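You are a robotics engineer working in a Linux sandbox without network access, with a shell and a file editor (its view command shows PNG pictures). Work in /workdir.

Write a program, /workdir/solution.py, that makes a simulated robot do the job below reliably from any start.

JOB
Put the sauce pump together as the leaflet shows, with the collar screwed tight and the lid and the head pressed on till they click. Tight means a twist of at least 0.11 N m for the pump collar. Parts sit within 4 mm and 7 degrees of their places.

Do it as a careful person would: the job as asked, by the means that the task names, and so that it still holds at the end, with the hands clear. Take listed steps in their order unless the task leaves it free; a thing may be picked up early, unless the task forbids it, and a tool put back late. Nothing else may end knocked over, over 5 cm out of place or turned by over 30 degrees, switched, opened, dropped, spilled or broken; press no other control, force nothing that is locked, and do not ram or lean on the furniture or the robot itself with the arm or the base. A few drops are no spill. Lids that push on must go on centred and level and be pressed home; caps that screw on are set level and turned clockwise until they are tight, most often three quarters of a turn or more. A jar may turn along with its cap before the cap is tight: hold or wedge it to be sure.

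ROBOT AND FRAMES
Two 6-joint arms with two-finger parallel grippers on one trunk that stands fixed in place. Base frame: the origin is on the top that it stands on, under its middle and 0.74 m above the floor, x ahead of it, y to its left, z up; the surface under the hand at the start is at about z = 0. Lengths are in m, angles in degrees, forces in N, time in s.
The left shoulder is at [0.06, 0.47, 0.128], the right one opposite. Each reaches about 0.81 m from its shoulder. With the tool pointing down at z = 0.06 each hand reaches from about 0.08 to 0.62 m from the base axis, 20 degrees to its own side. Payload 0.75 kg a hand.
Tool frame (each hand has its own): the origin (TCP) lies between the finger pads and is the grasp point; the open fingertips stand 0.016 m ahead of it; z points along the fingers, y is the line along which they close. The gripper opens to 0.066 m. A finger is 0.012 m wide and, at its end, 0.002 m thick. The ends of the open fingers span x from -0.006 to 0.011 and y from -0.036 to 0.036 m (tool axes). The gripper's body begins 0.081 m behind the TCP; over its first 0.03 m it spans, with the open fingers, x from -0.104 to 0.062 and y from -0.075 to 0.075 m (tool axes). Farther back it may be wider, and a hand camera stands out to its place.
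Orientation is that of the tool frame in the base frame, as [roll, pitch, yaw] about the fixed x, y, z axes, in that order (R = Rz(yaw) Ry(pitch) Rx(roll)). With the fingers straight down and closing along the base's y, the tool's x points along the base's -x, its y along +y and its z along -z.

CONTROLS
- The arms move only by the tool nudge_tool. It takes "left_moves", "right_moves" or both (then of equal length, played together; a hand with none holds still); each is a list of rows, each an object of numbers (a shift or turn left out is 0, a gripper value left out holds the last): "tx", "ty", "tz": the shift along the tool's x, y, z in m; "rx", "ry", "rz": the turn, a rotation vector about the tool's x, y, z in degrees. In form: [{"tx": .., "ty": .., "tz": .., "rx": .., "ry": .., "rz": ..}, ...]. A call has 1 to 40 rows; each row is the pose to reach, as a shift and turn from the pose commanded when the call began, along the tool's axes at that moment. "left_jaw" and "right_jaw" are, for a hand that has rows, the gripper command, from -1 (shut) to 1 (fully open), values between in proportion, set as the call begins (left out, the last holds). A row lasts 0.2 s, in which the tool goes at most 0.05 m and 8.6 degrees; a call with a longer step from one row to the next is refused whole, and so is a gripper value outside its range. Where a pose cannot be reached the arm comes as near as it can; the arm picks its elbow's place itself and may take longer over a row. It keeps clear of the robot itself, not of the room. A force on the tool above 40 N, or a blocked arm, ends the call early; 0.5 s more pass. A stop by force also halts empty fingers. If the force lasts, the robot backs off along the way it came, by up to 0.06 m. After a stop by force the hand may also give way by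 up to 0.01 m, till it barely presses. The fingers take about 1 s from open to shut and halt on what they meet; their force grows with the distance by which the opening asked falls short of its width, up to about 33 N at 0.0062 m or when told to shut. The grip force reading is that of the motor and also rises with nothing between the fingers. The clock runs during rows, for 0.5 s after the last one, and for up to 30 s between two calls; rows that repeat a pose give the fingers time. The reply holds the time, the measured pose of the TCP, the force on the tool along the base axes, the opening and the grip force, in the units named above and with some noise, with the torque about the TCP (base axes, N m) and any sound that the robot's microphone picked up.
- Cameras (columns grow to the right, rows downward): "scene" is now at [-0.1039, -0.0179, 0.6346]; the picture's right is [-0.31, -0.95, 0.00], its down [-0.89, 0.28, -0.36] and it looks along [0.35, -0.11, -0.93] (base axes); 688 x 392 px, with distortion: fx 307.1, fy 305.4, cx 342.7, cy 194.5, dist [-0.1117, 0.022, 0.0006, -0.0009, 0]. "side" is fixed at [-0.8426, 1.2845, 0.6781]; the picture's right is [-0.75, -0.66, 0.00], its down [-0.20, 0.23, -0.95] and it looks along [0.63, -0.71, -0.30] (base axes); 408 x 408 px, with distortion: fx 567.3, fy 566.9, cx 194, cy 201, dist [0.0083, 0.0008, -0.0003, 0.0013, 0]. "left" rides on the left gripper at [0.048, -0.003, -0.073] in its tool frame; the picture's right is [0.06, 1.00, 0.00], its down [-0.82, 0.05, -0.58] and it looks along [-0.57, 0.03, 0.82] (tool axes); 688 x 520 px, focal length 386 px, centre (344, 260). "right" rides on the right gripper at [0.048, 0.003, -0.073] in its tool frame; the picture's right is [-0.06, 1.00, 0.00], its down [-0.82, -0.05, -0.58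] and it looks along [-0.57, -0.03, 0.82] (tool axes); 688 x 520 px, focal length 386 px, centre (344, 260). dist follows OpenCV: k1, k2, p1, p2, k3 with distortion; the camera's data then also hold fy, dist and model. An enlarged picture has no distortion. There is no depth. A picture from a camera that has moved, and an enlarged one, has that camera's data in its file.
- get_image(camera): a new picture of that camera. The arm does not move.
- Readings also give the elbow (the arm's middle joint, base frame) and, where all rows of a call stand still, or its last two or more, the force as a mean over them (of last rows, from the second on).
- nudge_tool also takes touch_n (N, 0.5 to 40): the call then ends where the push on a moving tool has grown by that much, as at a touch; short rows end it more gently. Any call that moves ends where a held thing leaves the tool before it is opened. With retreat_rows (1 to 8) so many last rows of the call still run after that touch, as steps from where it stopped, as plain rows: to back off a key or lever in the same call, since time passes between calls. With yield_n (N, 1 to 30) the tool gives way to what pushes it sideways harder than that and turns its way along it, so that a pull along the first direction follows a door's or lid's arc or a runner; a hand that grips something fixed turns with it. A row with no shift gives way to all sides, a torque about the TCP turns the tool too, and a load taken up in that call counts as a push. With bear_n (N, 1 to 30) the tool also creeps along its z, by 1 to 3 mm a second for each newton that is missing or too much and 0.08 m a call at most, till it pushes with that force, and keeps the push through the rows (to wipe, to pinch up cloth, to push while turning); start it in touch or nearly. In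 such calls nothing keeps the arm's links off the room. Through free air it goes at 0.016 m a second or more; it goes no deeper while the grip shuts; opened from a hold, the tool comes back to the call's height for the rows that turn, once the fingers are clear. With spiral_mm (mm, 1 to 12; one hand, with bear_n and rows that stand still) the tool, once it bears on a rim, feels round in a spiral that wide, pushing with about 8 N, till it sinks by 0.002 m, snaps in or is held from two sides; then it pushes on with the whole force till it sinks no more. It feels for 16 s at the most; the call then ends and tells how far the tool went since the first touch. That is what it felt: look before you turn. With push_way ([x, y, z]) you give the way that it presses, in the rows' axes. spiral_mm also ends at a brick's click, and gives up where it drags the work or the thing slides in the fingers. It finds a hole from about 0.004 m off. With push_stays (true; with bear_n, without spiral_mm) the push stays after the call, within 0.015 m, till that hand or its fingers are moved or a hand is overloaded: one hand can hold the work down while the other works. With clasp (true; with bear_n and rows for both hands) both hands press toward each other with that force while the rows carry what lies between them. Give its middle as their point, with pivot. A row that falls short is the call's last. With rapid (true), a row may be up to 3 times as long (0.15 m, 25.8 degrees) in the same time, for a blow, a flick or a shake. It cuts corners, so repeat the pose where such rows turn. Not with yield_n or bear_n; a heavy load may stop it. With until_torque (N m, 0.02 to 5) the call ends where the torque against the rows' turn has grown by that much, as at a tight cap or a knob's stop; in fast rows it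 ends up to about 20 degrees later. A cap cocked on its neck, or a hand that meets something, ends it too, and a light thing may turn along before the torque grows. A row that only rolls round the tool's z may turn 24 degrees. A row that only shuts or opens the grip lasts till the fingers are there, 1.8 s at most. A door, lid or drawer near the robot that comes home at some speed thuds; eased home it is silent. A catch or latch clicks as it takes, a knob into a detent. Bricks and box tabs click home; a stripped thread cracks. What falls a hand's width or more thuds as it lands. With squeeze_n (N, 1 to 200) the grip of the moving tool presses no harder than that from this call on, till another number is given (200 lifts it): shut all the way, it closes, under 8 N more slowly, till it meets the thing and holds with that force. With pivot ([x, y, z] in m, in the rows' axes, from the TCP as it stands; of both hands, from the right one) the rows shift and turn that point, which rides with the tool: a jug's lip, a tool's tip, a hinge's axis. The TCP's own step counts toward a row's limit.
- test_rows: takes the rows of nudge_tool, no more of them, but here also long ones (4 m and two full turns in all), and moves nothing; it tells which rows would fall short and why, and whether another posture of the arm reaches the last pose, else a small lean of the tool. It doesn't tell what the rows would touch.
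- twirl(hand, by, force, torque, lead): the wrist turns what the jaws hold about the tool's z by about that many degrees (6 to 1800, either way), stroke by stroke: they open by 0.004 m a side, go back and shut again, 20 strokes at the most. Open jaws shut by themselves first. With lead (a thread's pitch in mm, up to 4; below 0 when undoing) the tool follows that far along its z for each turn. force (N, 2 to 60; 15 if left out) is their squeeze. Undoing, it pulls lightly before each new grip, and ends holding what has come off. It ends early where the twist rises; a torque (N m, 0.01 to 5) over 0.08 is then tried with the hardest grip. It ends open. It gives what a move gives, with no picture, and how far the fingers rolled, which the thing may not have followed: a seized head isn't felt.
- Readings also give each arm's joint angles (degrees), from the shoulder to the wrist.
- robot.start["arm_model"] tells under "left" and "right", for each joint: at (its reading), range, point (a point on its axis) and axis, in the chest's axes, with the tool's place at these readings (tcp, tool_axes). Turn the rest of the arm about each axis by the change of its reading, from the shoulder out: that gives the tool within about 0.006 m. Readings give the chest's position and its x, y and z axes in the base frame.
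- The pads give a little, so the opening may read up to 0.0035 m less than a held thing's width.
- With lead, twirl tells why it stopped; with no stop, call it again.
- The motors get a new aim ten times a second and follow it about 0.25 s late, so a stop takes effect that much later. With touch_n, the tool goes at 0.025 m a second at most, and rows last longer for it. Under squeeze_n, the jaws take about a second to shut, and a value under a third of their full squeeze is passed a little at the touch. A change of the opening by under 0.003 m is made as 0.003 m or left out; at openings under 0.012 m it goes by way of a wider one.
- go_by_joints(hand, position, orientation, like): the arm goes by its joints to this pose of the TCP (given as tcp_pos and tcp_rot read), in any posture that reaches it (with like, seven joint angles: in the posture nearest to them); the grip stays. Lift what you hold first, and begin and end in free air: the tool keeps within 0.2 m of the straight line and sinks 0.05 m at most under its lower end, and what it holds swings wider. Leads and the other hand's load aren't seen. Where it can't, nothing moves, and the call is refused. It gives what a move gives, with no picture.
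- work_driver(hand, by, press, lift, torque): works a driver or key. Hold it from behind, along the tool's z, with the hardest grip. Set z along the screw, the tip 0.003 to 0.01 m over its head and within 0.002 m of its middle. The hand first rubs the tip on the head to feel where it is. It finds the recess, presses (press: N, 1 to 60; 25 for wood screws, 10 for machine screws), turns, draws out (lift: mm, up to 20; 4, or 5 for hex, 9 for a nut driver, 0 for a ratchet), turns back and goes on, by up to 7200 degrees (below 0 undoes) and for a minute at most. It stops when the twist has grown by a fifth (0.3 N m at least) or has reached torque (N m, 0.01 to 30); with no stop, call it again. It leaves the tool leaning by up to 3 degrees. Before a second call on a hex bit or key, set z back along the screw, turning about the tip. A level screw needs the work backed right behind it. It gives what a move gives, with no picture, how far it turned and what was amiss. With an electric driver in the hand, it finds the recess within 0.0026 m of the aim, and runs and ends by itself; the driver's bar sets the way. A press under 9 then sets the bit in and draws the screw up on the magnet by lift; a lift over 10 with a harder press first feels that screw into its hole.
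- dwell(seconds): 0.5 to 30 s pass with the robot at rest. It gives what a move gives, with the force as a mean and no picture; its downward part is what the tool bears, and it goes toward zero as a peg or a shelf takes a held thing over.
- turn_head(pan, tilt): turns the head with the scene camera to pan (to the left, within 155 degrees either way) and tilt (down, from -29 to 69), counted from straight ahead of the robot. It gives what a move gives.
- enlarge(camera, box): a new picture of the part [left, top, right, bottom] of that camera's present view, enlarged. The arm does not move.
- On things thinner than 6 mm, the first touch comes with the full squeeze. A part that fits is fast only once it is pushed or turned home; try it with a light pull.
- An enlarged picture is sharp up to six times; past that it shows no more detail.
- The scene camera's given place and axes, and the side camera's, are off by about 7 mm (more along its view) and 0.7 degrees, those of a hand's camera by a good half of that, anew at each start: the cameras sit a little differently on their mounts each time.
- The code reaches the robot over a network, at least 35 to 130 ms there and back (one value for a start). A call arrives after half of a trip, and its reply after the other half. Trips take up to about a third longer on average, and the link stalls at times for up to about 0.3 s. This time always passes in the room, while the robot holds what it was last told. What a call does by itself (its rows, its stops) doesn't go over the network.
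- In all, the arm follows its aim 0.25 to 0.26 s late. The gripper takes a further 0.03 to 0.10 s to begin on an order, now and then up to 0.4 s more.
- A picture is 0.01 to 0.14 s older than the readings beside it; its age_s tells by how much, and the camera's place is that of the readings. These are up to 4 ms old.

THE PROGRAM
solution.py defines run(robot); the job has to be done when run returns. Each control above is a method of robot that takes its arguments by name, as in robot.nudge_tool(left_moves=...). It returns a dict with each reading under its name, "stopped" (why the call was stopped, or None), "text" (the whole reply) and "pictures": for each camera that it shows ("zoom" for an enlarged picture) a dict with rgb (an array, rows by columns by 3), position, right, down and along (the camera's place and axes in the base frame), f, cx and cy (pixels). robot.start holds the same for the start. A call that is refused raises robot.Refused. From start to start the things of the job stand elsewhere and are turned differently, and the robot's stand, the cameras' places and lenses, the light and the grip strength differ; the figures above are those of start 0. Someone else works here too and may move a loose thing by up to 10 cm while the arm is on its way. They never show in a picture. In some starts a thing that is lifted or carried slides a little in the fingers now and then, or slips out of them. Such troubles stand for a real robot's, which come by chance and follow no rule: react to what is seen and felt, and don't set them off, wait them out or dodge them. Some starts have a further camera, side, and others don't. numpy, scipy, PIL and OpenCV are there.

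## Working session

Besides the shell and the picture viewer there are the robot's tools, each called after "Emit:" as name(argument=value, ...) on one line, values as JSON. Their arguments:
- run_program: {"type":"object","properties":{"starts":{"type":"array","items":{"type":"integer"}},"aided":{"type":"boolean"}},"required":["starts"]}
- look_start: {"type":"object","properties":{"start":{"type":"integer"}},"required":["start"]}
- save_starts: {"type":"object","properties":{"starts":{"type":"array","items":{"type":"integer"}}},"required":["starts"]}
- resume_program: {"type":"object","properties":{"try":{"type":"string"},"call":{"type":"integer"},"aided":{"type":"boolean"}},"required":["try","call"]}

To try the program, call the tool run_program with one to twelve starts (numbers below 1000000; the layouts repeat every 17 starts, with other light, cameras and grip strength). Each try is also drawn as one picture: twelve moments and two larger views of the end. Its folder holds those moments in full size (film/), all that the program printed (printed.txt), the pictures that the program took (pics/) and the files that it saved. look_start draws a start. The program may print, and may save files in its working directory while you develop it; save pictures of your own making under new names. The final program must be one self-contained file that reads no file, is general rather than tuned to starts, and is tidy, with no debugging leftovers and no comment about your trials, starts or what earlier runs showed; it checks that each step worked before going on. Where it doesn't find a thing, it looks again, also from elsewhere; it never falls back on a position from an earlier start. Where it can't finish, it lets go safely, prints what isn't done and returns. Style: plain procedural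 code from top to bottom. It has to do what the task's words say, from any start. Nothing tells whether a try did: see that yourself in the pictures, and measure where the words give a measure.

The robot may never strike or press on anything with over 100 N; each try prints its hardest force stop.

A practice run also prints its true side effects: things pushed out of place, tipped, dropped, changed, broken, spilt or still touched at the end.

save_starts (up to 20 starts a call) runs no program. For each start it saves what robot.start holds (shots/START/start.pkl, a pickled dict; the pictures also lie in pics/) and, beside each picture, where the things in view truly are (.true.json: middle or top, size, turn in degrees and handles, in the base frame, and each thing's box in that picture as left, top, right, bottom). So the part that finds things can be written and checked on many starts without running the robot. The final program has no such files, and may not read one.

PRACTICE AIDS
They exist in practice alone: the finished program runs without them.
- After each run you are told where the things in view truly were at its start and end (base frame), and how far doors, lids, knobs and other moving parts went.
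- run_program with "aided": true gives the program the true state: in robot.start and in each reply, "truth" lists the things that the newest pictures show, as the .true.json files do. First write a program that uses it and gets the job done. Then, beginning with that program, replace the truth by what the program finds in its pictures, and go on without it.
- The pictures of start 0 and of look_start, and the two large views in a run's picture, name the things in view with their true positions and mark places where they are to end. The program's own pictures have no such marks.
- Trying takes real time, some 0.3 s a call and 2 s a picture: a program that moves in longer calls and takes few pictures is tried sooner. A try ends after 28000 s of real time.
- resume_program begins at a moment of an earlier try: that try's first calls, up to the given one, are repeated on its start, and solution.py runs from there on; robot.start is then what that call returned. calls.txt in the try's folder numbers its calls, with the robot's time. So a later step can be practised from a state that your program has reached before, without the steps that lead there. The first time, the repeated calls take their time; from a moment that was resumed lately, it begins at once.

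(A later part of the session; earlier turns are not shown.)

```bash
cd /workdir && cat src/60_look.py src/70_grasp.py
```

```text
# ---------------------------------------------------------------- looking

LENSES = {}  # camera -> its frame, focal length, centre and size
CUBE = np.c_[tuple(grid(*[(-1, 1)] * 3))]
SIGHT = unit(np.array([-0.3, 0, 0.954]))  # in the tool's axes: where a hand's camera sees past the fingers
# How far a thing may have gone unnoticed, as (mm, degrees): the pot, a loose part, a held part along the tool's axes.
SHIFTED = (1.5, 1.5, 0), 0
LOOSE = (2.5, 2.5, 0.7), 3
IN_FINGERS = (1.5, 0.3, 1.5), (0.7, 3, 0.7)
SEEN = 0.3  # the share of its edges that a thing shows at the least when it is where it was fitted
WELL_SEEN = 0.45


def camera_pose(picture):
    axes = np.c_[picture['right'], picture['down'], picture['along']]
    return pose(picture['position'], Rotation.from_matrix(axes).as_matrix())


def get_ready(robot):
    """Sets up the frames of the robot, and finds where each hand's camera sits from the fingers that it sees."""
    put('pole', pose(axes=spin(1, -11 * DEG)))
    for hand in SIDE:
        put(hand + ' base', pose((0.06, 0.47 * SIDE[hand], 0)))
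        ARMS[hand] = dict(errors=np.zeros(15), doubt=np.diag(np.r_[LASTING, PASSING] ** 2), lead=SAG, push=0 * SAG)
    note(robot.turn_head(pan=0, tilt=62))
    for camera in ('scene', *SIDE):
        picture = robot.get_image(camera=camera)['pictures'][camera]
        view = view_of(picture, camera + ' camera')
        LENSES[camera] = {key: view[key] for key in ('camera', 'f', 'centre', 'size')}
        put(view['camera'], camera_pose(picture), camera if camera in SIDE else None)
        if camera in SIDE:
            fit([view], [[camera]], {view['camera']: ((3, 2.5, 4), 0.4)})


def enlarge(robot, camera, box):
    return robot.enlarge(camera=camera, box=[int(round(side)) for side in box])['pictures']['zoom']


def look(robot, camera, place=(0, 0, 0), reach=10.0):
    """A view of what lies within reach of a place, as large as it will go; by default all that the camera sees."""
    lens = LENSES[camera]
    pixels = project(lens, place + 0.75 * reach * CUBE)
    size = lens['size'] * np.clip((np.ptp(pixels, axis=0) / lens['size']).max(), 0.2, 1)
    corner = np.clip(project(lens, place) - size / 2, 0, lens['size'] - size)
    return view_of(enlarge(robot, camera, np.r_[corner, corner + size]), lens['camera'])


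def keep(view):
    """A view that stays good after its camera has moved on."""
    put('earlier ' + view['camera'], world(view['camera']))
    return {**view, 'camera': 'earlier ' + view['camera'], 'arms': [arm_now(hand) for hand in SIDE]}


def overview(robot):
    """One sharp view of the whole table, pieced together from enlarged pictures of the scene camera."""
    f, centre, whole = 850, np.array([850, 420]), np.zeros((1020, 1700, 3), np.uint8)
    for left, top in zip(*grid((64, 395, 230), (58, 160, 262))):
        tile = enlarge(robot, 'scene', (left, top, left + 229, top + 130))
        scale = f / tile['f']
        warp = np.c_[scale * np.eye(2), centre - scale * np.array([tile['cx'], tile['cy']]) + (scale - 1) / 2]
        cv2.warpAffine(tile['rgb'], warp, whole.shape[1::-1], whole, borderMode=cv2.BORDER_TRANSPARENT)
    return make_view(whole, f, centre, 'scene camera')


def level_scene(view):
    """Corrects the height and the lean of the scene camera by the things that stand flat on the table."""
    flat = [name for name in FLAT[::-1] if name in FRAMES]
    doubts = {name: ((6, 6, 0), (0, 0, 1)) for name in flat}
    fit([view], [[name] for name in flat], {view['camera']: ((0, 0, 10), (0.7, 0.7, 0)), **doubts})


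def holder(name):
    return next((hand for hand in SIDE if name in FRAMES and hand in ancestry(name)), None)


def best_of(views, groups, doubts, information, loose=None):
    """The best of several fits, from each view in turn. A loose frame may also be off by four times its doubt."""
    before, results = dict(FRAMES), []
    phases = np.arange(12) * 30 * DEG if loose and groups == [['spring']] else np.zeros(len(views) * (1 + bool(loose)))
    for count, (scale, phase) in enumerate(zip(*grid((1, 4) if loose else 1, phases))):
        FRAMES.update(before)
        put('coil', world('coil') @ pose(axes=spin(2, phase)))
        wider = {name: [np.array(part) * (scale if name == loose else 1) for part in doubt] for name, doubt in doubts.items()}
        quality, left = fit(np.roll(views, count), groups, wider, information)
        results.append((np.nansum(quality) - 0.04 * scale, np.roll(quality, -count, 0), left, dict(FRAMES)))
    _, quality, left, frames = max(results, key=lambda result: result[0])
    FRAMES.update(frames)
    return quality.T, left


def turn_to_spout(views):
    """Turns the head, whose body is round, about its own axis if its spout shows clearly better elsewhere."""
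    (parent, start), options = FRAMES['head'], []
    for degrees in (0, *range(4, 357, 2)):
        FRAMES['head'], score = (parent, start @ pose(axes=spin(2, degrees * DEG))), 20 * (degrees == 0)
        for view in views:
            P, pixels, normals = outline(view, 'head', 30)
            spout = norm(apply(inv(world('head')), P)[:, :2], axis=1) > 0.02
            if spout.any():
                offset, belief = edge_offsets(view, pixels[spout], normals[spout], 7)
                score += ((belief * np.exp(-0.5 * (offset / 4) ** 2)).max(1) - 0.3).sum()
        options.append((score, FRAMES['head']))
    FRAMES['head'] = max(options, key=lambda option: option[0])[1]


def observe(views, name, doubt=(0, 0), others=()):
    """Fits the pot, the boards and a thing to fresh views, and learns where the hands are.

    The thing comes last or, if it then shows badly, first; a held thing slides about the point that is gripped.
    The result tells how well each thing showed in each view.
    """
    hands = [hand for hand in SIDE if hand == holder(name) or any(hand in ancestry(view['camera']) for view in views)]
    anchors = [other for other in ('pot', *BOARDS) if other in FRAMES and other != name]
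    loose = holder(name) + ' grip' if holder(name) else name
    doubts = {**{anchor: ((1.5, 1.5, 0), (0, 0, 0.5 * (anchor != 'pot'))) for anchor in anchors},
              **{hand: hand_doubt(hand) for hand in hands}, 'scene camera': (0.5, 0.05), **dict(others), loose: doubt}
    stages = [(anchors, [[other for other in family(anchor) if other not in family(name)] for anchor in anchors], None),
              ([name], [family(name)], loose)]
    before, results = dict(FRAMES), []
    for order in (stages, stages[::-1]):
        FRAMES.update(before)
        shown, information = {}, None
        for names, groups, frame in order:
            quality, information = best_of(views, groups, doubts, information, frame)
            shown.update(zip(names, quality))
        results.append((np.nansum([*shown.values(), 2 * shown[name]]), shown, dict(FRAMES)))
        if not (shown[name] < SEEN).any():
            break
    _, shown, frames = max(results, key=lambda result: result[0])
    FRAMES.update(frames)
    for hand in hands:
        learn(hand)
    if name == 'head':
        turn_to_spout(views)
    return {other: np.nan_to_num(quality) for other, quality in shown.items()}


def post_camera(robot, hand, place, distances, elevations, prefer=lambda eyes: 0.0):
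    """Takes a hand to where its camera has a clear sight of a place from one of the distances and elevations."""
    distance, elevation, azimuth, roll = grid(distances, np.array(elevations) * DEG, np.arange(0, 360, 12) * DEG,
                                              np.array([-30, 0, 30, 150, 180, 210]) * DEG)
    facing = spin(2, azimuth) @ spin(1, np.pi / 2 + elevation) @ spin(2, roll)
    eyes = place - distance[:, None] * facing[:, :, 2]
    axes = facing @ spin(1, -np.arcsin(SIGHT[0]))
    cost, q = strain(hand, pose(eyes - axes @ FRAMES[hand + ' camera'][1][:3, 3], axes)[:, None])
    cost = cost + prefer(eyes) + 0.1 * norm(q[:, 0] - ARMS[hand]['q'], axis=1)
    for i in np.argsort(cost)[:np.isfinite(cost).sum()]:
        if clearance(hand, q[i], ARMS[hand]['width'])[0] > 0.025 and not hidden(place[None], eyes[i], (hand, 'pot', *FITS))[0]:
            travel(robot, hand, q[i, 0])
            return True
    return False


def park(robot):
    for hand in sorted(SIDE, key=lambda hand: -world(hand)[2, 3]):
        travel(robot, hand, parked(hand))


def is_there(view, name):
    """Whether a known thing still lies where it did, as far as the view can tell."""
    before = world(name)
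    if share_in_sight(view, name) < 0.5:
        return True
    doubt = (1.5, 1.5, 0), 0 if name in ('pot', 'ball') else 1
    if best_fit(view, name, [before], doubt, colour_of(view, name)) < LIKE_ENOUGH:
        put(name, before)
        return False
    return True


def survey(robot):
    """Clears the view and brings the places of all loose things up to date."""
    park(robot)
    view = overview(robot)
    first = 'pot' not in FRAMES
    loose = [name for name in COLOUR if FRAMES.get(name, (None,))[0] is None]
    lost = [name for name in loose if name not in FRAMES or not is_there(view, name)]
    for name in set(lost) & set(FRAMES) - {'pot', 'leaflet'}:
        del FRAMES[name]
    for name in lost:
        if not find(view, name) and name == 'pot':
            hunt(robot, name)
        if name == 'pot' and first:
            level_scene(view)


def hunt(robot, name):
    """Searches for a thing with the hands' cameras, first where the scene camera cannot see."""
    spots = np.c_[tuple(grid(np.arange(-0.06, back_wall() - 0.04, 0.02), np.arange(-0.52, 0.53, 0.02), 0.016))]
    spots = spots[np.min([thing_distance(other, apply(inv(world(other)), spots)) for other in present()], 0) > 0.005]
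    odds = (0.15 + hidden(spots, world('scene camera')[:3, 3])) * np.exp(-(norm(spots - (0.22, 0, 0), axis=1) / 0.3) ** 2)
    if name in MISSED:
        odds += 5 * (norm((spots - MISSED[name])[:, :2], axis=1) < 0.04)
    nearness = np.exp(-(cdist(spots, spots) / 0.07) ** 2)
    for _ in range(14):
        best = (nearness @ odds).argmax()
        for hand in sorted(SIDE, key=lambda hand: -SIDE[hand] * spots[best, 1]):
            travel(robot, OTHER[hand], parked(OTHER[hand]))
            if post_camera(robot, hand, spots[best], (0.26, 0.32), (55, 70, 85), lambda eyes: -2 * eyes[:, 0]):
                view = look(robot, hand)
                if 'pot' in FRAMES and name != 'pot':
                    observe([view], 'pot', SHIFTED)
                if find(view, name):
                    return
                pixels = project(view, spots)
                inside = np.all((pixels > 40) & (pixels < view['size'] - 40), 1)
                odds[inside & ~hidden(spots, world(view['camera'])[:3, 3])] *= 0.1
                break
        odds *= 1 - 0.7 * nearness[best]
    raise Setback(f'the {name} is nowhere to be seen')


def read_label(robot):
    """Turns the frame of the pot so that its x axis points through the middle of the label."""
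    middle = apply(world('pot'), 0.07 * UP)
    views = [look(robot, 'scene', middle, 0.1)]
    for hand in SIDE:
        side = unit(np.array([0.5, 0.87 * SIDE[hand], 0]))
        post_camera(robot, hand, middle, (0.24, 0.3), (25, 35, 45), lambda eyes: -3 * unit((eyes - middle) * [1, 1, 0]) @ side)
        view = look(robot, hand, middle, 0.16)
        observe([view], 'pot', SHIFTED)
        views.append(keep(view))
        travel(robot, hand, parked(hand))
    put('pot', pose(world('pot')[:3, 3], spin(2, label_direction(views))))


def label_direction(views):
    """The steel mirrors the wood of the table, the label does not: its top edge is a step in colour."""
    angles = np.arange(360) * DEG
    outward = np.c_[np.cos(angles), np.sin(angles), 0 * angles]
    evidence = np.zeros(360)
    for view in views:
        eye, warmth = world(view['camera'])[:3, 3], []
        for height in (0.079, 0.082, 0.089, 0.092):
            P = world('pot')[:3, 3] + 0.048 * outward + height * UP
            column, row = project(view, P).round().astype(int).clip(0, view['size'] - 1).T
            red, green, _ = view['smooth'][row, column].T
            warmth.append(red / green)
        facing = (outward * unit(eye - P)).sum(1) * ~hidden(P + 0.001 * outward - 0.007 * UP, eye, SIDE)
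        evidence += ramp(facing, 0.15, 0.5) * (ramp(np.array([-1, -1, 1, 1]) @ warmth / 2, 0.01, 0.06) - 0.5)
    return angles[((np.cos(angles[:, None] - angles) > np.cos(44.5 * DEG)) @ evidence).argmax()]


# ---------------------------------------------------------------- choosing grasps

# In the leaflet's order: what a part goes onto, the heights on that and on the part that meet first, and how far
# the part then goes down (mm).
FITS = {'lid': ('pot', 118, 0, 13.5), 'barrel': ('lid', 40, 0, 115.4), 'ball': ('barrel', 130, -6.5, 124.5),
        'spring': ('barrel', 130, 0, 107.5), 'plunger': ('barrel', 130, 0, 32.5), 'collar': ('plunger', 100, 32, 58),
        'head': ('plunger', 100, 0, 14.5)}
INNER = ('barrel', 'ball', 'spring', 'plunger')
PRESSED = ('lid', 'head')
# The cylinders by which a part may be held: radius, lowest and highest point, and heights to aim at (mm).
GRIPS = {'lid': [(20, 19, 39, (27, 31, 35))], 'ball': [(6.5, 0, 0, (0,))],
         'barrel': [(14.5, 119, 129.5, (123, 126, 129)), (14.5, 70, 115, (88, 96, 102))],
         'spring': [(10.2, 0.5, 74.5, (5, 11, 25, 50, 64, 70))], 'plunger': [(6, 25, 98, (65, 80, 90))],
         'collar': [(24.8, 1, 33.5, (8, 17, 26))], 'head': [(19, 16.5, 27.5, (20, 23, 26)), (10.8, 1, 14, (4, 7))]}
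PAD_MIDDLE = 4 * MM  # along the tool's x
STANDOFF = 0.045
GRASPS = {}
TRIED = []  # the poses of the tool at which a grasp was begun


def grasps(name):
    """All sound ways to hold a part: the tool's poses in its frame, the widths, the points held, and the costs."""
    if name not in GRASPS:
        rows = []
        for radius, low, high, heights in GRIPS[name]:
            height, tilt, depth = grid(np.array(heights) * MM, np.arange(-165, 181, 15) * DEG, np.array([12.5, 11, 6, 0]) * MM)
            tools = pose(height[:, None] * UP, spin(1, np.pi - tilt)) @ pose(-depth[:, None] * UP - [PAD_MIDDLE, 0, 0])
            x, _, z = apply(inv(tools), np.arange(low, high + 0.1, 0.5)[:, None] * MM * UP).transpose(2, 0, 1) / MM
            on_pad = (z > -12) & (z < 14) & (x > -0.17 * (15.7 - z)) & (x < 8.5 + 0.24 * (15.7 - z))
            length = on_pad.sum(1) / 2 + 10 * (name == 'ball')
            cost = 5 / (length + 0.1) + 4 / (15.7 - np.where(on_pad, z, 15).min(1)) + 0.6 * np.abs(tilt) * (name in PRESSED)
            for turn in pose(axes=spin(2, np.arange(0, 360, 15) * DEG)):
                spheres = hand_spheres((2 * radius + 3) * MM)
                if name == 'head' or not turn[1, 0] and turn[0, 0] > 0:
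                    gap = thing_distance(name, apply(turn @ tools, spheres[:, :3]).reshape(-1, 3)).reshape(len(tools), -1)
                    sound = ((gap - spheres[:, 3]).min(1) > 1.3 * MM) & (length >= 5)
                rows.append((turn @ tools[sound], np.full(sound.sum(), 2 * radius * MM), height[sound], cost[sound]))
        GRASPS[name] = [np.concatenate(column) for column in zip(*rows)]
    return GRASPS[name]


def opening(width):
    return np.minimum(width + 0.015, FULL_WIDTH)


def seat(name, depth):
    """The upright pose of a part that has gone a depth past the first meeting with what it goes onto."""
    guide, mouth, nose, way = FITS[name]
    place = apply(world(guide), mouth * MM * UP)
    share = np.clip(np.asarray(depth)[..., None] / (way * MM), 0, 1)
    aside = (world('pot')[:3, 3] - place) * [1, 1, 0]
    return pose(place + share * aside - (nose * MM + np.asarray(depth)[..., None]) * UP, world('pot')[:3, :3])


def hover_depth(name):
    return SKIN[name][:, 2].min() - FITS[name][2] * MM - 0.025


def turns(name):
    """The ways in which a part may be turned from its upright pose without any difference to the job."""
    if name == 'ball':
        azimuth, tilt, roll = grid(np.arange(0, 360, 30) * DEG, np.array([0, 15, 30, 45]) * DEG, np.arange(0, 360, 30) * DEG)
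        return pose(axes=spin(2, azimuth) @ spin(1, tilt) @ spin(2, roll - azimuth))[(tilt > 0) | (azimuth == 0)]
    about = pose(axes=spin(2, np.arange(0, 1 if name == 'head' else 360, 15) * DEG))
    return np.concatenate([about, about @ pose(0.075 * UP, spin(0, np.pi))]) if name == 'spring' else about


def release_depth(name, grasp, width):
    """How deep a part can be lowered with a grasp before the fingertips come too near the rim."""
    _, _, nose, way = FITS[name]
    tips = hand_spheres(width)[np.r_[:15, len(FINGER):len(FINGER) + 15]]
    room = (apply(grasp, tips[:, :3])[..., 2] - tips[:, 3]).min(-1) - (nose + (6 if name == 'ball' else 2)) * MM
    return np.minimum(np.where(name in INNER, room, np.inf), way * MM)


def placings(hand, name, grasp, width):
    """For a grasp and each of the part's turns, the cost of putting the part in."""
    tools = turns(name) @ grasp
    depth = release_depth(name, tools, width)
    release = seat(name, depth) @ tools
    cost, q = strain(hand, np.stack([seat(name, hover_depth(name)) @ tools, release, release @ pose(-STANDOFF * UP)], 1))
    cost = cost + ((0 if name == 'ball' else FITS[name][3] * MM) - depth) / 0.02
    able = np.isfinite(cost)
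    if able.any():
        cost[able] += crowding(hand, q[able], width + 0.008, (name,))
    return cost


def placing_cost(hand, name, index, known):
    """The least cost of putting a part in with one of its grasps; those that differ only by a turn share it."""
    tools, widths, heights, _ = grasps(name)
    key = hand, index if name == 'head' else (*tools[index, 2].round(4), widths[index])
    if key not in known:
        known[key] = placings(hand, name, tools[index], widths[index]).min()
    return known[key]


def picking_costs(hand, name):
    """The cost of taking a part from where it lies with each of its grasps."""
    tools, widths, _, cost = grasps(name)
    tools = world(name) @ tools
    effort, q = strain(hand, np.stack([tools @ pose(-STANDOFF * UP), tools, pose(STANDOFF * UP) @ tools], 1))
    cost = cost + effort + 0.15 * norm(q[:, 0] - ARMS[hand]['q'], axis=1).clip(None, 1)
    for tried in TRIED:
        alike = np.abs((tools * tried)[:, :3, 1:3].sum(1)).min(1) > 0.85
        cost += 0.6 * alike * (norm(tools[:, :3, 3] - tried[:3, 3], axis=1) < 0.02)
    palms = apply(tools, PALM[:, :3])[..., 2] - PALM[:, 3]
    cost[palms.min(1) < 0.004] = np.inf
    able = np.isfinite(cost)
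    if able.any():
        eyes = (forward(hand, q[able, :2]) @ FRAMES[hand + ' camera'][1])[..., :3, 3].reshape(-1, 3)
        blocked = hidden(eyes, middle_of(name), (hand, name, *BOARDS)).reshape(-1, 2).any(1)
        cost[able] += crowding(hand, q[able], opening(widths[able])) + 1.5 * blocked
    return cost


def plan_handover(giver, name, grasp, width):
    """For a part in one hand: the other hand's grasp, and the pose of the part at which the two meet; or None."""
    taker, known = OTHER[giver], {}
    tools, widths, _, costs = grasps(name)
    retreat = pose(-np.array([0, 0.015, STANDOFF])[:, None] * UP)

    def swept(tool, opened):
        spheres = hand_spheres(opened)
        return apply(tool @ retreat, spheres[:, :3]).reshape(-1, 3), np.tile(spheres[:, 3], len(retreat))

    mine, sizes = swept(grasp, width + 0.008)
    options = []
    for index in RNG.permutation(len(tools))[:500]:
        theirs, radii = swept(tools[index], opening(widths[index]))
        gap = (cdist(mine, theirs) - sizes[:, None] - radii).min()
        if gap > 4 * MM:
            options.append((costs[index] + 6 * MM / gap, index))
    options = [(cost + placing_cost(taker, name, index, known), index) for cost, index in sorted(options)[:120]]
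    meetings = pose(RNG.uniform((0.15, -0.25, 0.08), (0.42, 0.25, 0.36), (20000, 3)), Rotation.random(20000, RNG).as_matrix())
    giving, held = strain(giver, meetings[:, None] @ grasp @ retreat)
    able = np.isfinite(giving)
    meetings, giving, held = meetings[able], giving[able], held[able]
    for cost, index in sorted(options)[:12]:
        taking, q = strain(taker, meetings[:, None] @ tools[index] @ retreat)
        effort = cost + giving + taking + 2 * meetings[:, 2, 3]
        for i in np.argsort(effort)[:min(60, np.isfinite(effort).sum())]:
            if min(clearance(giver, held[i], width, (name, taker)).min(),
                   clearance(taker, q[i], FULL_WIDTH, (name, giver)).min()) > 0.029:
                return index, meetings[i]
    return None


def choose_grasp(name, hands):
    """The hand and the grasp with which to take a part: one that also puts it in or, failing that, can pass it on."""
    best, known = (np.inf, None), {}
    costs = {hand: picking_costs(hand, name) for hand in hands}
    ranked = sorted((cost, hand, index) for hand in hands for index, cost in enumerate(costs[hand]) if np.isfinite(cost))
    for cost, hand, index in ranked:
        if cost + 0.3 > best[0]:
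            break
        best = min(best, (cost + placing_cost(hand, name, index, known), (hand, index)), key=lambda pair: pair[0])
    if best[1]:
        return best[1]
    tools, widths, _, _ = grasps(name)
    for _, hand, index in ranked[:60:3]:
        if plan_handover(hand, name, tools[index], widths[index]):
            return hand, index
    forget(name)
    raise Setback(f'no grasp of the {name} is within reach')
```

```bash
cd /workdir && cat src/80_take.py src/85_insert.py src/90_run.py
```

```text
# ---------------------------------------------------------------- taking and letting go

def doubt_of(name):
    mm, degrees = IN_FINGERS if holder(name) else LOOSE
    return mm, 0 if name == 'ball' else np.maximum(degrees, 1.5 * (name == 'head'))


def grip_of(name):
    """The pose of the tool in the frame of the part that it holds."""
    return inv(world(name)) @ world(holder(name))


def is_over_pot(name):
    return norm((world(name)[:3, 3] - world('pot')[:3, 3])[:2]) < 0.04 and world(name)[2, 3] > 0.02


def leave(name):
    """Notes that a part is no longer held. Over the pot it is taken to be in its place till a look shows otherwise."""
    put(name, world(name), FITS[name][0] if is_over_pot(name) else None)


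def sight(robot, hand, name, earlier=()):
    """Makes sure of a part's pose with the camera of a hand that is near it, and gives that view."""
    views = [*earlier, *(look(robot, camera) for camera in dict.fromkeys([holder(name) or hand, hand]))]
    if observe(views, name, doubt_of(name))[name][-1] < SEEN:
        if not holder(name):
            forget(name)
        raise Setback(f'the {name} is not where it was')
    return keep(views[-1])


def close_on(robot, hand, name, index, view):
    """From the standoff, goes in to a grasp and shuts the fingers, which centre and square the part."""
    grasp, width, height, _ = (column[index] for column in grasps(name))
    point = apply(inv(grasp), height * UP)
    set_jaws(robot, hand, opening(width))
    settle(robot, hand, world(name) @ grasp @ pose(-0.8 * STANDOFF * UP), point, tolerances(UP, 3, 3, 3))
    for tolerance in (2, 1):
        tool = world(name) @ grasp
        settle(robot, hand, tool, point, tolerances(tool[:3, 2], tolerance, 1.5 * tolerance, 2.5))
        if tolerance > 1:
            sight(robot, hand, name, [view])
    if norm(miss(hand, tool, point)[:3]) > 0.005:
        raise Setback(f'the fingers do not get to the {name}')
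    set_jaws(robot, hand, 0, squeeze_n=12 if name == 'ball' else 200)
    if not -0.005 < ARMS[hand]['width'] - width < 0.003:
        raise Setback(f'the fingers did not close on the {name}')
    held = inv(world(hand)) @ world(name) @ pose(height * UP)
    put(hand + ' grip', world(hand) @ pose(held[:3, 3]), hand)
    put(name, world(name), hand + ' grip')
    squared = np.r_[0, -held[1, 3], 0, np.cross(held[:3, 2], held[:3, 2] * [1, 0, 1])]
    put(hand + ' grip', world(hand) @ shifted(pose(held[:3, 3]), squared), hand)


def lift(robot, name):
    """Raises a held part straight up till it is clear of what it stood on or in."""
    hand, low = holder(name), apply(world(name), SKIN[name])[:, 2].min()
    top = max(apply(world(other), SKIN[other])[:, 2].max() for other in family('pot'))
    rise = top + 0.02 - low if is_over_pot(name) else STANDOFF + 0.01 - low
    if rise > 0.005:
        settle(robot, hand, pose(rise * UP) @ world(hand), 0 * UP, tolerances(UP, 6, 6, 5))


def let_go(robot, hand):
    """Opens the fingers a little and draws them back along their length."""
    set_jaws(robot, hand, ARMS[hand]['width'] + 0.009)
    drive(robot, hand, straight(hand, world(hand) @ pose(-STANDOFF * UP)), 0.012)


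def take(robot, name):
    """Grips a part where it lies. The grasp is chosen anew after each look from close by."""
    hands = SIDE
    for looked in (False, True, True, True):
        hand, index = choose_grasp(name, hands)
        standoff = world(name) @ grasps(name)[0][index] @ pose(-STANDOFF * UP)
        gap = twist_between(world(hand), standoff)
        if looked and norm(gap[:3]) < 0.02 and norm(gap[3:]) < 10 * DEG:
            break
        travel(robot, hand, inverse(hand, standoff))
        view, hands = sight(robot, hand, name), [hand]
    TRIED.append(world(name) @ grasps(name)[0][index])
    close_on(robot, hand, name, index, view)
    MISSED.pop(name, None)


def fetch(robot, name):
    take(robot, name)
    lift(robot, name)
    if name != 'ball':
        sight(robot, holder(name), name)


def hand_over(robot, name):
    """Passes a part to the other hand, which takes it so that it can be put in."""
    giver = holder(name)
    taker, plan = OTHER[giver], plan_handover(giver, name, grip_of(name), ARMS[giver]['width'])
    if not plan:
        set_down(robot, name)
        raise Setback(f'the {name} had to be taken anew')
    index, meeting = plan
    travel(robot, taker, parked(taker))
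    travel(robot, giver, inverse(giver, meeting @ grip_of(name)))
    for distance in (2 * STANDOFF, STANDOFF):
        q = inverse(taker, world(name) @ grasps(name)[0][index] @ pose(-distance * UP))
        if joint_margin(q) > 0 or distance == STANDOFF:
            travel(robot, taker, q)
            view = sight(robot, taker, name)
    close_on(robot, taker, name, index, view)
    let_go(robot, giver)
    travel(robot, giver, parked(giver))
    sight(robot, taker, name)


def set_down(robot, name):
    """Lays a held part on an open spot of the table."""
    hand = holder(name)
    poses = pose(RNG.uniform((0.1, -0.4, 0), (0.42, 0.4, 0), (1500, 3)), spin(2, RNG.uniform(0, 2 * np.pi, 1500)))
    resting = np.array([*resting_axes(name), world(name)[:3, :3]])
    poses = poses @ pose(axes=resting[RNG.integers(len(resting), size=1500)])
    poses[:, 2, 3] = 3 * MM - apply(poses, SKIN[name])[..., 2].min(1)
    tools = poses @ grip_of(name)
    cost, q = strain(hand, np.stack([pose(STANDOFF * UP) @ tools, tools, tools @ pose(-STANDOFF * UP)], 1))
    cost = cost - poses[:, 2, 2] + 0.1 / cdist(poses[:, :3, 3], [middle_of(other) for other in present([name])]).min(1)
    for i in np.argsort(cost)[:np.isfinite(cost).sum()]:
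        flat = floor_distance(apply(poses[i], SKIN[name])).min() > 2.9 * MM
        if flat and clearance(hand, q[i], ARMS[hand]['width'] + 0.009).min() > 4 * MM and clearance(hand, q[i, :1], FULL_WIDTH) > 0.025:
            travel(robot, hand, q[i, 0])
            observe([look(robot, hand)], name, doubt_of(name))
            settle(robot, hand, poses[i] @ grip_of(name), 0 * UP, tolerances(UP, 5, 2, 4))
            leave(name)
            return let_go(robot, hand)
    raise Setback(f'there is no room to put the {name} down')


def make_room(robot, name):
    """If a part is hemmed in, moves the nearest loose one away."""
    gaps = [(thing_distance(other, apply(inv(world(other)), middle_of(name)[None]))[0] - SIZE[name], other)
            for other in present([name]) if other in FITS and not FRAMES[other][0]]
    gap, nearest = min(gaps, default=(np.inf, None))
    if gap < 0.04 and sum(np.isfinite(picking_costs(hand, name)).sum() for hand in SIDE) < 30:
        fetch(robot, nearest)
        set_down(robot, nearest)


# ---------------------------------------------------------------- putting in

GAP = 5 * MM  # at which a part is lined up above its place
TIGHT_HEIGHT = 26.3 * MM  # of the screwed collar above the lid
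WRIST_FRICTION = 0.16  # N m
TWIST = 0.22  # N m, twice what is asked for


def mouth_of(name):
    return apply(world(FITS[name][0]), FITS[name][1] * MM * UP)


def views_of_mouth(robot, name, cameras):
    return [look(robot, camera, mouth_of(name), 0.09 if name == 'lid' else 0.06) for camera in cameras]


def post_viewer(robot, hand, name):
    """Sets a free hand to watch the place of a part from the side, or parks it; gives a list with its camera, or none."""
    place = mouth_of(name) + GAP * UP
    ahead = unit((place - world('scene camera')[:3, 3]) * [1, 1, 0])
    if post_camera(robot, hand, place, (0.19, 0.24, 0.3), (15, 25, 35),
                   lambda eyes: 0.8 * np.abs(unit(eyes - place) @ ahead) + 4 * norm(eyes - place, axis=1).clip(0.24)):
        return [hand]
    travel(robot, hand, parked(hand))
    return []


def watch(robot, name, cameras):
    """Brings the poses of a held part and of its place up to date."""
    guide = FITS[name][0]
    wobble = {} if guide == 'pot' else {guide: ((0.5, 0.5, 0.7), (0.3, 0.3, 0))}
    shown = observe(views_of_mouth(robot, name, cameras), name, doubt_of(name), wobble)
    if shown[name].max() < SEEN:
        raise Setback(f'the {name} is not seen in the fingers')
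    if shown['pot'].max() < WELL_SEEN:
        raise Setback('the pot is not where it was')


def aim(name, turn, depth):
    """The pose of the tool for a depth of the held part, and the part's nose in the tool's frame."""
    upright = inv(turn @ grip_of(name))
    return seat(name, depth) @ inv(upright), apply(upright, FITS[name][2] * MM * UP)


def line_up(robot, name, turn, cameras):
    """Brings the nose of a held part exactly over its place, looking again after each move."""
    hand = holder(name)
    for _ in range(8):
        watch(robot, name, cameras)
        error = miss(hand, *aim(name, turn, -GAP))
        if norm(error[:2]) < 1.1 * MM and abs(error[2]) < 3.5 * MM and norm(error[3:]) < 2.2 * DEG:
            return
        if error[2] < -0.012:
            settle(robot, hand, *aim(name, turn, -GAP - 0.007), tolerances(UP, 2, 3, 2))
        else:
            settle(robot, hand, *aim(name, turn, -GAP), tolerances(UP, 0.7, 2.5, 2))
    raise Setback(f'the {name} could not be lined up')


def sink(robot, name, turn, depth):
    """Lowers a held part and tells whether it got to the depth. The arm is soft, so a part that catches is not pushed hard."""
    hand, (tool, nose) = holder(name), aim(name, turn, depth)
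    if miss(hand, tool, nose)[2] < -0.016:
        drive(robot, hand, straight(hand, tool), 0.005)
    for most in (0.016, 0.005):
        short = -miss(hand, tool, nose)[2]
        if short > 0.003:
            near = pose(max(short - most, 0) * UP) @ tool
            drive(robot, hand, [trim(hand, near, nose, tolerances(UP, 0.4, 2, 2))[0]], 0.006)
    return miss(hand, tool, nose)[2] > -0.0045


def press(robot, name):
    """Pushes a held part straight down, ever harder, till it clicks."""
    hand = holder(name)
    start = world(hand)
    for push in np.arange(6, 46, 2.5):
        tool = pose(np.r_[start[:2, 3], world(hand)[2, 3]], start[:3, :3])
        if name in CLICKED or drive(robot, hand, [inverse(hand, tool)], push=push, free=False)[hand + '_ft_force'][2] > 33:
            break
    drive(robot, hand, [ARMS[hand]['q']], free=False)


def bring(robot, name):
    """Takes a held part to above its place, by way of the other hand if need be; gives the turn in which it goes in."""
    for _ in range(2):
        hand = holder(name)
        cost = placings(hand, name, grip_of(name), ARMS[hand]['width'])
        if np.isfinite(cost.min()):
            turn = turns(name)[cost.argmin()]
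            travel(robot, hand, inverse(hand, aim(name, turn, hover_depth(name))[0]))
            return turn
        hand_over(robot, name)
    raise Setback(f'the {name} cannot be put in as it is held')


def insert(robot, name):
    """Lines a held part up with its place, lowers it and lets go."""
    turn, hand = bring(robot, name), holder(name)
    cameras = [hand, 'scene', *post_viewer(robot, OTHER[hand], name)]
    for _ in range(5):
        line_up(robot, name, turn, cameras)
        last = release_depth(name, turn @ grip_of(name), ARMS[hand]['width'])
        if sink(robot, name, turn, min(7 * MM, last)):
            break
    else:
        raise Setback(f'the {name} does not go in')
    if name in PRESSED:
        press(robot, name)
    elif last > 10 * MM:
        for depth in np.linspace(7 * MM, last, 2 + int(last / 0.026))[1:]:
            watch(robot, name, cameras)
            if not sink(robot, name, turn, depth) and depth < last:
                raise Setback(f'the {name} sticks')
    leave(name)
    let_go(robot, hand)


def point_spout(robot):
    """Takes the head where it sits and, without lifting it, turns its spout over the label."""
    take(robot, 'head')
    hand = holder('head')
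    settle(robot, hand, pose(world('head')[:3, 3], world('pot')[:3, :3]) @ grip_of('head'), 0 * UP, tolerances(UP, 4, 4, 1.5))
    leave('head')
    let_go(robot, hand)


def shows_in_bore(robot, name):
    """Looks straight down the barrel. Its bottom is dark; the ball covers a third of it, the spring most of the rest."""
    hand = min(SIDE, key=lambda hand: norm(shoulder_of(hand) - mouth_of(name)))
    travel(robot, OTHER[hand], parked(OTHER[hand]))
    for _ in range(4):
        post_camera(robot, hand, mouth_of(name), (0.125, 0.14, 0.16), (90,))
        if observe([look(robot, hand)], 'pot', SHIFTED)['pot'][0] < SEEN:
            raise Setback('the pot is not where it was')
        above = world(hand + ' camera')[:3, 3] - mouth_of(name)
        if norm(above[:2]) < 0.005:
            view = look(robot, hand, mouth_of(name), 0.02)
            disc = np.c_[tuple(grid(*[np.linspace(-9.5, 9.5, 96) * MM] * 2, 0))]
            column, row = project(view, mouth_of(name) + disc[norm(disc, axis=1) < 9.5 * MM]).round().astype(int).T
            light = cv2.GaussianBlur(view['rgb'][:, :, 1], (0, 0), 1.5)[row, column]
            dark = (light < 0.62 * np.median(light)).mean() * (9.5 / 11 * (1 + 0.115 / above[2])) ** 2
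            return dark < (0.83 if name == 'ball' else 0.42)
    raise Setback('there is no view down the barrel')


def shows_at_mouth(robot, name):
    """Looks for a part from all sides, in its place and then where it was let go."""
    hands = sorted(SIDE, key=lambda hand: -norm(world(hand)[:3, 3] - mouth_of(name)))
    views = views_of_mouth(robot, name, ['scene'] + [camera for hand in hands for camera in post_viewer(robot, hand, name)])
    for start in (seat(name, FITS[name][3] * MM), world(name)):
        put(name, start, FITS[name][0])
        shown = observe(views, name, ((1, 1, 2.5), 1.2))
        if shown['pot'].max() < WELL_SEEN:
            raise Setback('the pot is not where it was')
        if shown[name].max() > WELL_SEEN and np.median(shown[name]) > SEEN:
            return True
    return False


def is_seated(robot, name):
    """Looks whether a part that was let go over the pot sits in its place. If not, it is a loose thing again."""
    guide, _, _, way = FITS[name]
    inside = name in ('ball', 'spring')
    if inside:
        put(name, seat(name, way * MM), guide)
    shown = shows_in_bore(robot, name) if inside else shows_at_mouth(robot, name)
    off = twist_between(seat(name, way * MM), world(name))
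    near = shown and norm(off[:2]) < 5 * MM and abs(off[2]) < 2.5 * MM and lean(world(name)) < 5 * DEG
    if name in PRESSED and name in CLICKED:
        return near and (name == 'lid' or abs(off[5]) < 4 * DEG)
    if near and name not in PRESSED:
        put(name, world(name), 'lid' if name == 'collar' else guide)
        return True
    put(name, world(name))
    if not shown:
        del FRAMES[name]
    return False


def screw_collar(robot):
    """Takes the collar from straight above and turns it clockwise, stroke by stroke, till it is tight."""
    tools = world('lid') @ pose(0.06 * UP) @ pose(axes=spin(2, np.arange(0, 360, 10) * DEG) @ spin(1, np.pi))
    options = []
    for hand in SIDE:
        cost, q = strain(hand, np.stack([tools @ pose(-STANDOFF * UP), tools], 1))
        options += [(cost[i] + abs(q[i, 0, 5] + 50 * DEG), hand, i) for i in np.nonzero(np.isfinite(cost))[0]]
    if not options:
        raise Setback('the collar is out of reach')
    _, hand, i = min(options)
    travel(robot, OTHER[hand], parked(OTHER[hand]))
    set_jaws(robot, hand, FULL_WIDTH)
    travel(robot, hand, inverse(hand, tools[i] @ pose(-STANDOFF * UP)))
    tight = False
    for _ in range(16):
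        for _ in range(2):
            views = [look(robot, hand), look(robot, 'scene', mouth_of('barrel'), 0.09)]
            if observe(views, 'collar', ((0.3, 0.3, 1), (0.5, 0.5, 0)))['collar'].max() < SEEN:
                raise Setback('the collar is not where it was')
            tool = pose(apply(world('lid'), 0.06 * UP), tools[i, :3, :3])
            near = norm(miss(hand, tool, 0 * UP)[:3]) < 0.008
            if not tight:
                settle(robot, hand, tool, 0 * UP, tolerances(UP, 1.5 if near else 2.5, 3, 2))
            if near:
                break
        height = world('collar')[2, 3] - world('lid')[2, 3]
        if tight and height < TIGHT_HEIGHT + 1.5 * MM:
            return let_go(robot, hand)
        start = ARMS[hand]['q'][5]
        set_jaws(robot, hand, 0, squeeze_n=200)
        drive(robot, hand, [ARMS[hand]['q']], push=6, free=False)
        tight = bool(roll(robot, hand, 98, 2.5, until_torque=0.15)['stopped'])
        if tight:
            tight = any(roll(robot, hand, 0.7, 1)[hand + '_moment'][2] > WRIST_FRICTION + TWIST for _ in range(12))
        drive(robot, hand, [ARMS[hand]['q']], free=False)
        set_jaws(robot, hand, 0.06)
        roll(robot, hand, (start - ARMS[hand]['q'][5]) / DEG, 12)
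    raise Setback('the collar does not get tight')


# ---------------------------------------------------------------- the job

ATTEMPTS = 10


def get_bearings(robot):
    """Finds all things, and shows the pot to each hand's camera to learn the errors of that arm."""
    for hand in SIDE:
        drive(robot, hand, [parked(hand)])
    survey(robot)
    for hand in SIDE:
        post_camera(robot, hand, apply(world('pot'), 0.06 * UP), (0.33,), (45, 55, 65))
        observe([look(robot, hand)], 'pot', SHIFTED)


def install(robot, name):
    """One go at a part, from wherever it now is."""
    survey(robot)
    if any(holder(other) for other in FITS if other != name):
        clear_away(robot)
    if name not in family('pot'):
        if name == 'head':
            read_label(robot)
        if name not in FRAMES:
            hunt(robot, name)
        if name in MISSED and not holder(name):
            make_room(robot, name)
        if not holder(name):
            fetch(robot, name)
        insert(robot, name)
    elif name == 'head' and name in CLICKED and not is_seated(robot, name):
        park(robot)
        point_spout(robot)
    if not is_seated(robot, name):
        raise Setback(f'the {name} does not sit in its place')


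def tighten(robot):
    survey(robot)
    screw_collar(robot)


def recover(robot):
    """After a setback: feels what each hand still holds, and takes the hands out of tight places."""
    note(robot.dwell(seconds=1.5))
    for hand in SIDE:
        for name in family(hand):
            if ARMS[hand]['width'] < 0.005 or name in CLICKED:
                leave(name)
                if not is_over_pot(name):
                    del FRAMES[name]
    for hand in sorted(SIDE, key=lambda hand: len(family(hand))):
        if family(hand):
            lift(robot, family(hand)[0])
        elif clearance(hand, ARMS[hand]['q'][None], ARMS[hand]['width'])[0] < 0.012:
            let_go(robot, hand)


def attempt(robot, step, *arguments):
    """Tells whether a step ran to its end."""
    try:
        step(robot, *arguments)
    except (Setback, robot.Refused) as trouble:
        print(f'Setback: {trouble}')
        return False
    return True


def persist(robot, step, *arguments):
    """Tries a step till it has worked, now and then with empty hands; tells whether it did."""
    for count in range(1, ATTEMPTS + 1):
        if attempt(robot, step, *arguments):
            return True
        attempt(robot, recover)
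        if count % 3 == 0:
            attempt(robot, clear_away)
    return False


def clear_away(robot):
    """Puts down whatever is still held and takes both hands away from the work."""
    for hand in SIDE:
        for name in family(hand):
            set_down(robot, name)
    park(robot)


def run(robot):
    get_ready(robot)
    steps = [('finding the things', get_bearings)] + [(f'putting in the {name}', install, name) for name in FITS]
    steps.insert(-1, ('tightening the collar', tighten))
    while steps and persist(robot, *steps[0][1:]):
        steps.pop(0)
    persist(robot, clear_away)
    print('Not done: ' + ', '.join(step[0] for step in steps) if steps else 'The sauce pump is put together.')
```

```bash
cd /workdir && ls runs/024_start55 | head -20; ls runs/024_start55/pics | sed -n '1,400p' | grep -E "^(49[2-9]|50[0-2])" ; cat dev/cat.py; cat dev/dbg.py | head -120
```

```text
calls.txt
film
film.png
log.txt
o001.jpg
o001.pkl
o002.jpg
o002.pkl
o003.jpg
o003.pkl
o004.jpg
o004.pkl
o005.jpg
o005.pkl
o006.jpg
o006.pkl
o007.jpg
o007.pkl
o008.jpg
o008.pkl
import sys,cv2,numpy as np
d=sys.argv[1]; ims=[cv2.imread(f'{d}/o{int(n):03d}.jpg') for n in sys.argv[2:]]
tiles=[im[:,i:i+688] for im in ims for i in range(0,im.shape[1],688)]
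while len(tiles)%3: tiles.append(np.zeros_like(tiles[0]))
out=np.vstack([np.hstack(tiles[i:i+3]) for i in range(0,len(tiles),3)])
cv2.imwrite('/workdir/tmp/cat.jpg',cv2.resize(out,None,fx=0.85,fy=0.85,interpolation=cv2.INTER_AREA))
import pickle,time,sys,os,copy,traceback,functools
np.set_printoptions(precision=1,suppress=True,linewidth=200)
_LOG=open('log.txt','w'); _T0=time.time(); _S=dict(clock=0,n=0,calls=0,truth={},depth=0,pics=[])
_NAME={'sauce pot':'pot','pot lid':'lid','pump barrel':'barrel','valve ball':'ball','pump spring':'spring','pump plunger':'plunger','pump collar':'collar','pump head':'head'}
def _log(*a): print('%4.0f/%4.0f c%d'%(_S['clock'],time.time()-_T0,_S['calls']),' '*_S['depth'],*a,file=_LOG,flush=True)
def _short(v):
    if isinstance(v,(str,bool,int,np.integer)) or v is None: return str(v)
    if isinstance(v,float): return '%.3f'%v
    if isinstance(v,(tuple,list)) and len(v)<4: return '('+','.join(_short(x) for x in v)+')'
    return '_'
_SAVE='fetch insert screw_collar hand_over install'.split()
def _trace(n):
    f=globals().get(n)
    if f is None: return
    def g(*a,**k):
        if n in _SAVE: pickle.dump((FRAMES,ARMS,LENSES,CLICKED),open('s%04d.pkl'%_S['calls'],'wb'))
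        _log(n,*[s for s in map(_short,a) if s!='_']); _S['depth']+=1; t=time.process_time()
        try: r=f(*a,**k)
        except Setback as e:
            raise
        finally: _S['depth']-=1
        if r is not None and _short(r)!='_': _log(' ->',n,_short(r),'cpu %.1f'%(time.process_time()-t))
        return r
    globals()[n]=g
for _n in 'survey make_room point_spout fetch insert close_on press hand_over plan_handover hunt screw_collar read_label recover is_seated set_down install sink line_up clear_away lift'.split(): _trace(_n)
def _overlay(v,names,q):
    im=(255*(v['rgb'][:,:,::-1]/255.)**0.75).astype(np.uint8).copy()
    for n in names:
        for p in outline(v,n,9)[1]: cv2.circle(im,tuple(int(a) for a in p*8),8,(0,255,0),-1,cv2.LINE_AA,3)
    cv2.putText(im,v['camera']+' '+q,(4,14),0,0.5,(0,255,255)); out=np.zeros((520,688,3),np.uint8); out[:im.shape[0],:im.shape[1]]=im[:520,:688]; return out
_observe=observe
def observe(views,name,doubt=(0,0),others=()):
    before={k:world(k) for k in FRAMES}; _S['n']+=1; t=time.process_time()
    pickle.dump((dict(FRAMES),copy.deepcopy(ARMS),[(v['camera'],v['f'],v['centre'],cv2.imencode('.jpg',v['rgb'],[1,93])[1]) for v in views],name,(doubt,others)),open('o%03d.pkl'%_S['n'],'wb')); pickle.dump(_S['truth'],open('t%03d.pkl'%_S['n'],'wb'))
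    Q=_observe(views,name,doubt,others); q=Q[name]; t=time.process_time()-t
    mv=lambda k:(lambda w:'%s %s %.1f'%(k,w[:3]*1000,norm(w[3:])/DEG))(twist_between(before[k]@pose(MIDDLE.get(k,0*UP)),world(k)@pose(MIDDLE.get(k,0*UP))))
    tr=_S['truth'].get(name); err='' if not tr or name=='head' else 'err %s'%((apply(world(name),MIDDLE[name])-tr['centre']-(name!='pot')*(apply(world('pot'),MIDDLE['pot'])-_S['truth']['pot']['centre']))*1000)
    _log('obs',_S['n'],name,np.round(q*100).astype(int),'pot',np.round(Q.get('pot',0*q)*100).astype(int),'|',' | '.join(mv(k) for k in dict.fromkeys((name,'left','right','pot')) if k in before and norm(before[k]-world(k))>1e-5),err)
    cv2.imwrite('o%03d.jpg'%_S['n'],np.hstack([_overlay(v,present(FIXED),'%d %s %.2f'%(_S['n'],name,x)) for v,x in zip(views,q)]),[1,80])
    return Q
_best_fit=best_fit
def best_fit(view,name,*a):
    r=_best_fit(view,name,*a); _S['score']=r; return r
_find=find
def find(view,name):
    r=_find(view,name); tr=_S['truth'].get(name)
    _log('find',name,r,'%.2f'%_S['score'],*([apply(world(name),MIDDLE[name])*1000,'lean %.0f'%(lean(world(name))/DEG)] if r else []),*(['true',tr['centre'],tr['tilt']] if tr else []))
    if not r or view['camera']!='scene camera': _S['n']+=1; pickle.dump((dict(FRAMES),copy.deepcopy(ARMS),[(view['camera'],view['f'],view['centre'],cv2.imencode('.jpg',view['rgb'],[1,93])[1])],name,None),open('o%03d.pkl'%_S['n'],'wb')); _log('  saved',_S['n'])
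    return r
_label=label_direction
def label_direction(views):
    r=_label(views); _S['n']+=1; pickle.dump((dict(FRAMES),copy.deepcopy(ARMS),[(v['camera'],v['f'],v['centre'],cv2.imencode('.jpg',v['rgb'],[1,93])[1]) for v in views],'label',None),open('o%03d.pkl'%_S['n'],'wb'))
    _log('LABEL',_S['n'],'%.0f'%(r/DEG),'true',_S['truth'].get('pot',{'yaw':np.nan})['yaw']-90); return r
_roll=roll
def roll(robot,hand,degrees,step,**o):
    r=_roll(robot,hand,degrees,step,**o); t=_S['truth']
    if degrees>0: _log('roll %.1f q6 %.1f'%(degrees,ARMS[hand]['q'][5]/DEG),'M',r[hand+'_moment'],*(['collar',t['collar']['centre'][2],t['collar']['yaw'],'lid',t['lid']['yaw'],'pot',t['pot']['yaw']] if t else []))
    return r
_settle=settle
def settle(robot,hand,tool,point,weights):
    c=_S['calls']; e=miss(hand,tool,point); _settle(robot,hand,tool,point,weights); f=miss(hand,tool,point)
    _log('settle',hand,e[:3]*1000,'%.1f'%(norm(e[3:])/DEG),'->',f[:3]*1000,'%.1f'%(norm(f[3:])/DEG),'in',_S['calls']-c)
_drive=drive
def drive(robot,hand,path,pace=0.033,push=0.0,free=True):
    a=world(hand); _S['path']=path; r=_drive(robot,hand,path,pace,push,free); g=forward(hand,path[-1])
    if push or pace>0.03 and free: _log('drive',hand,'n%d'%len(path),'push %.0f'%push,'want',(g-a)[:3,3]*1000,'short',(g-world(hand))[:3,3]*1000,'F',r[hand+'_ft_force'],'w %.1f'%(r[hand+'_width']*1000),*(['q',np.degrees(path[-1]).round()] if free else ['z',[_S['truth'].get(n,{'centre':[0]*3})['centre'][2] for n in family(hand)]]))
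    return r
_is_seated=is_seated
def is_seated(robot,name):
    r=_is_seated(robot,name)
    if name in FRAMES: o=twist_between(seat(name,FITS[name][3]*MM),world(name)); _log('SEAT',name,r,o[:3]*1000,o[3:]/DEG)
    return r
_print=print
def print(*a,**k):
    if 'file' in k: return _print(*a,**k)
    if str(a[0]).startswith('Setback'): _S['setbacks']=_S.get('setbacks',0)+1; _log('##',str(a[0])[:150])
    else: _print(*a)
class _Robot:
    def __init__(s,r): s.r=r; s.start=r.start; s.Refused=r.Refused
    def __getattr__(s,n):
        def call(**k):
            r=getattr(s.r,n)(**k); _S['calls']+=1; _S['clock']=r.get('clock',_S['clock'])
            for t in r.get('truth',()):
                if t['name'] in _NAME:
                    m=_NAME[t['name']]; o=_S['truth'].get(m); _S['truth'][m]=t
                    if m not in ('ball','spring','collar') and not (m in FRAMES and holder(m)) and (o is None or norm(np.subtract(o['centre'],t['centre']))>0.0015 or abs(o['tilt']-t['tilt'])>1.5 or abs(o['yaw']-t['yaw'])>3) and _S['calls']>20: _log('   truth',m,t['centre'],'yaw',t['yaw'],'tilt',t['tilt'])
            extra=[l for l in r.get('text','').split('\n') if n not in('enlarge','get_image') and l and not l.startswith(('clock','left_','right_','chest','head pan','stops so far','left joints','right joints'))]
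            if extra or r.get('stopped'): _log('   TEXT',n,extra,r.get('stopped'))
            if any(x.endswith('_jaw') for x in k): _log('jaws',{x:round(v,2) for x,v in k.items() if not x.endswith('moves')},r['left_width'],r['right_width'])
            return r
        return call
_run=run
def run(robot):
    try: globals().get('experiment',_run)(_Robot(robot))
    except Exception: _log(traceback.format_exc()); print(traceback.format_exc()[-200:])
    _log('FINAL',*['%s %s y%s t%s;'%(k,t['centre'],t['yaw'],t['tilt']) for k,t in _S['truth'].items()]); _log('END'); print('real %.0f s, setbacks %d'%(time.time()-_T0,_S.get('setbacks',0)))
```

```bash
cd /workdir && python3 dev/cat.py runs/024_start55 79 80 81 85 90
```

```text
(no output)
```

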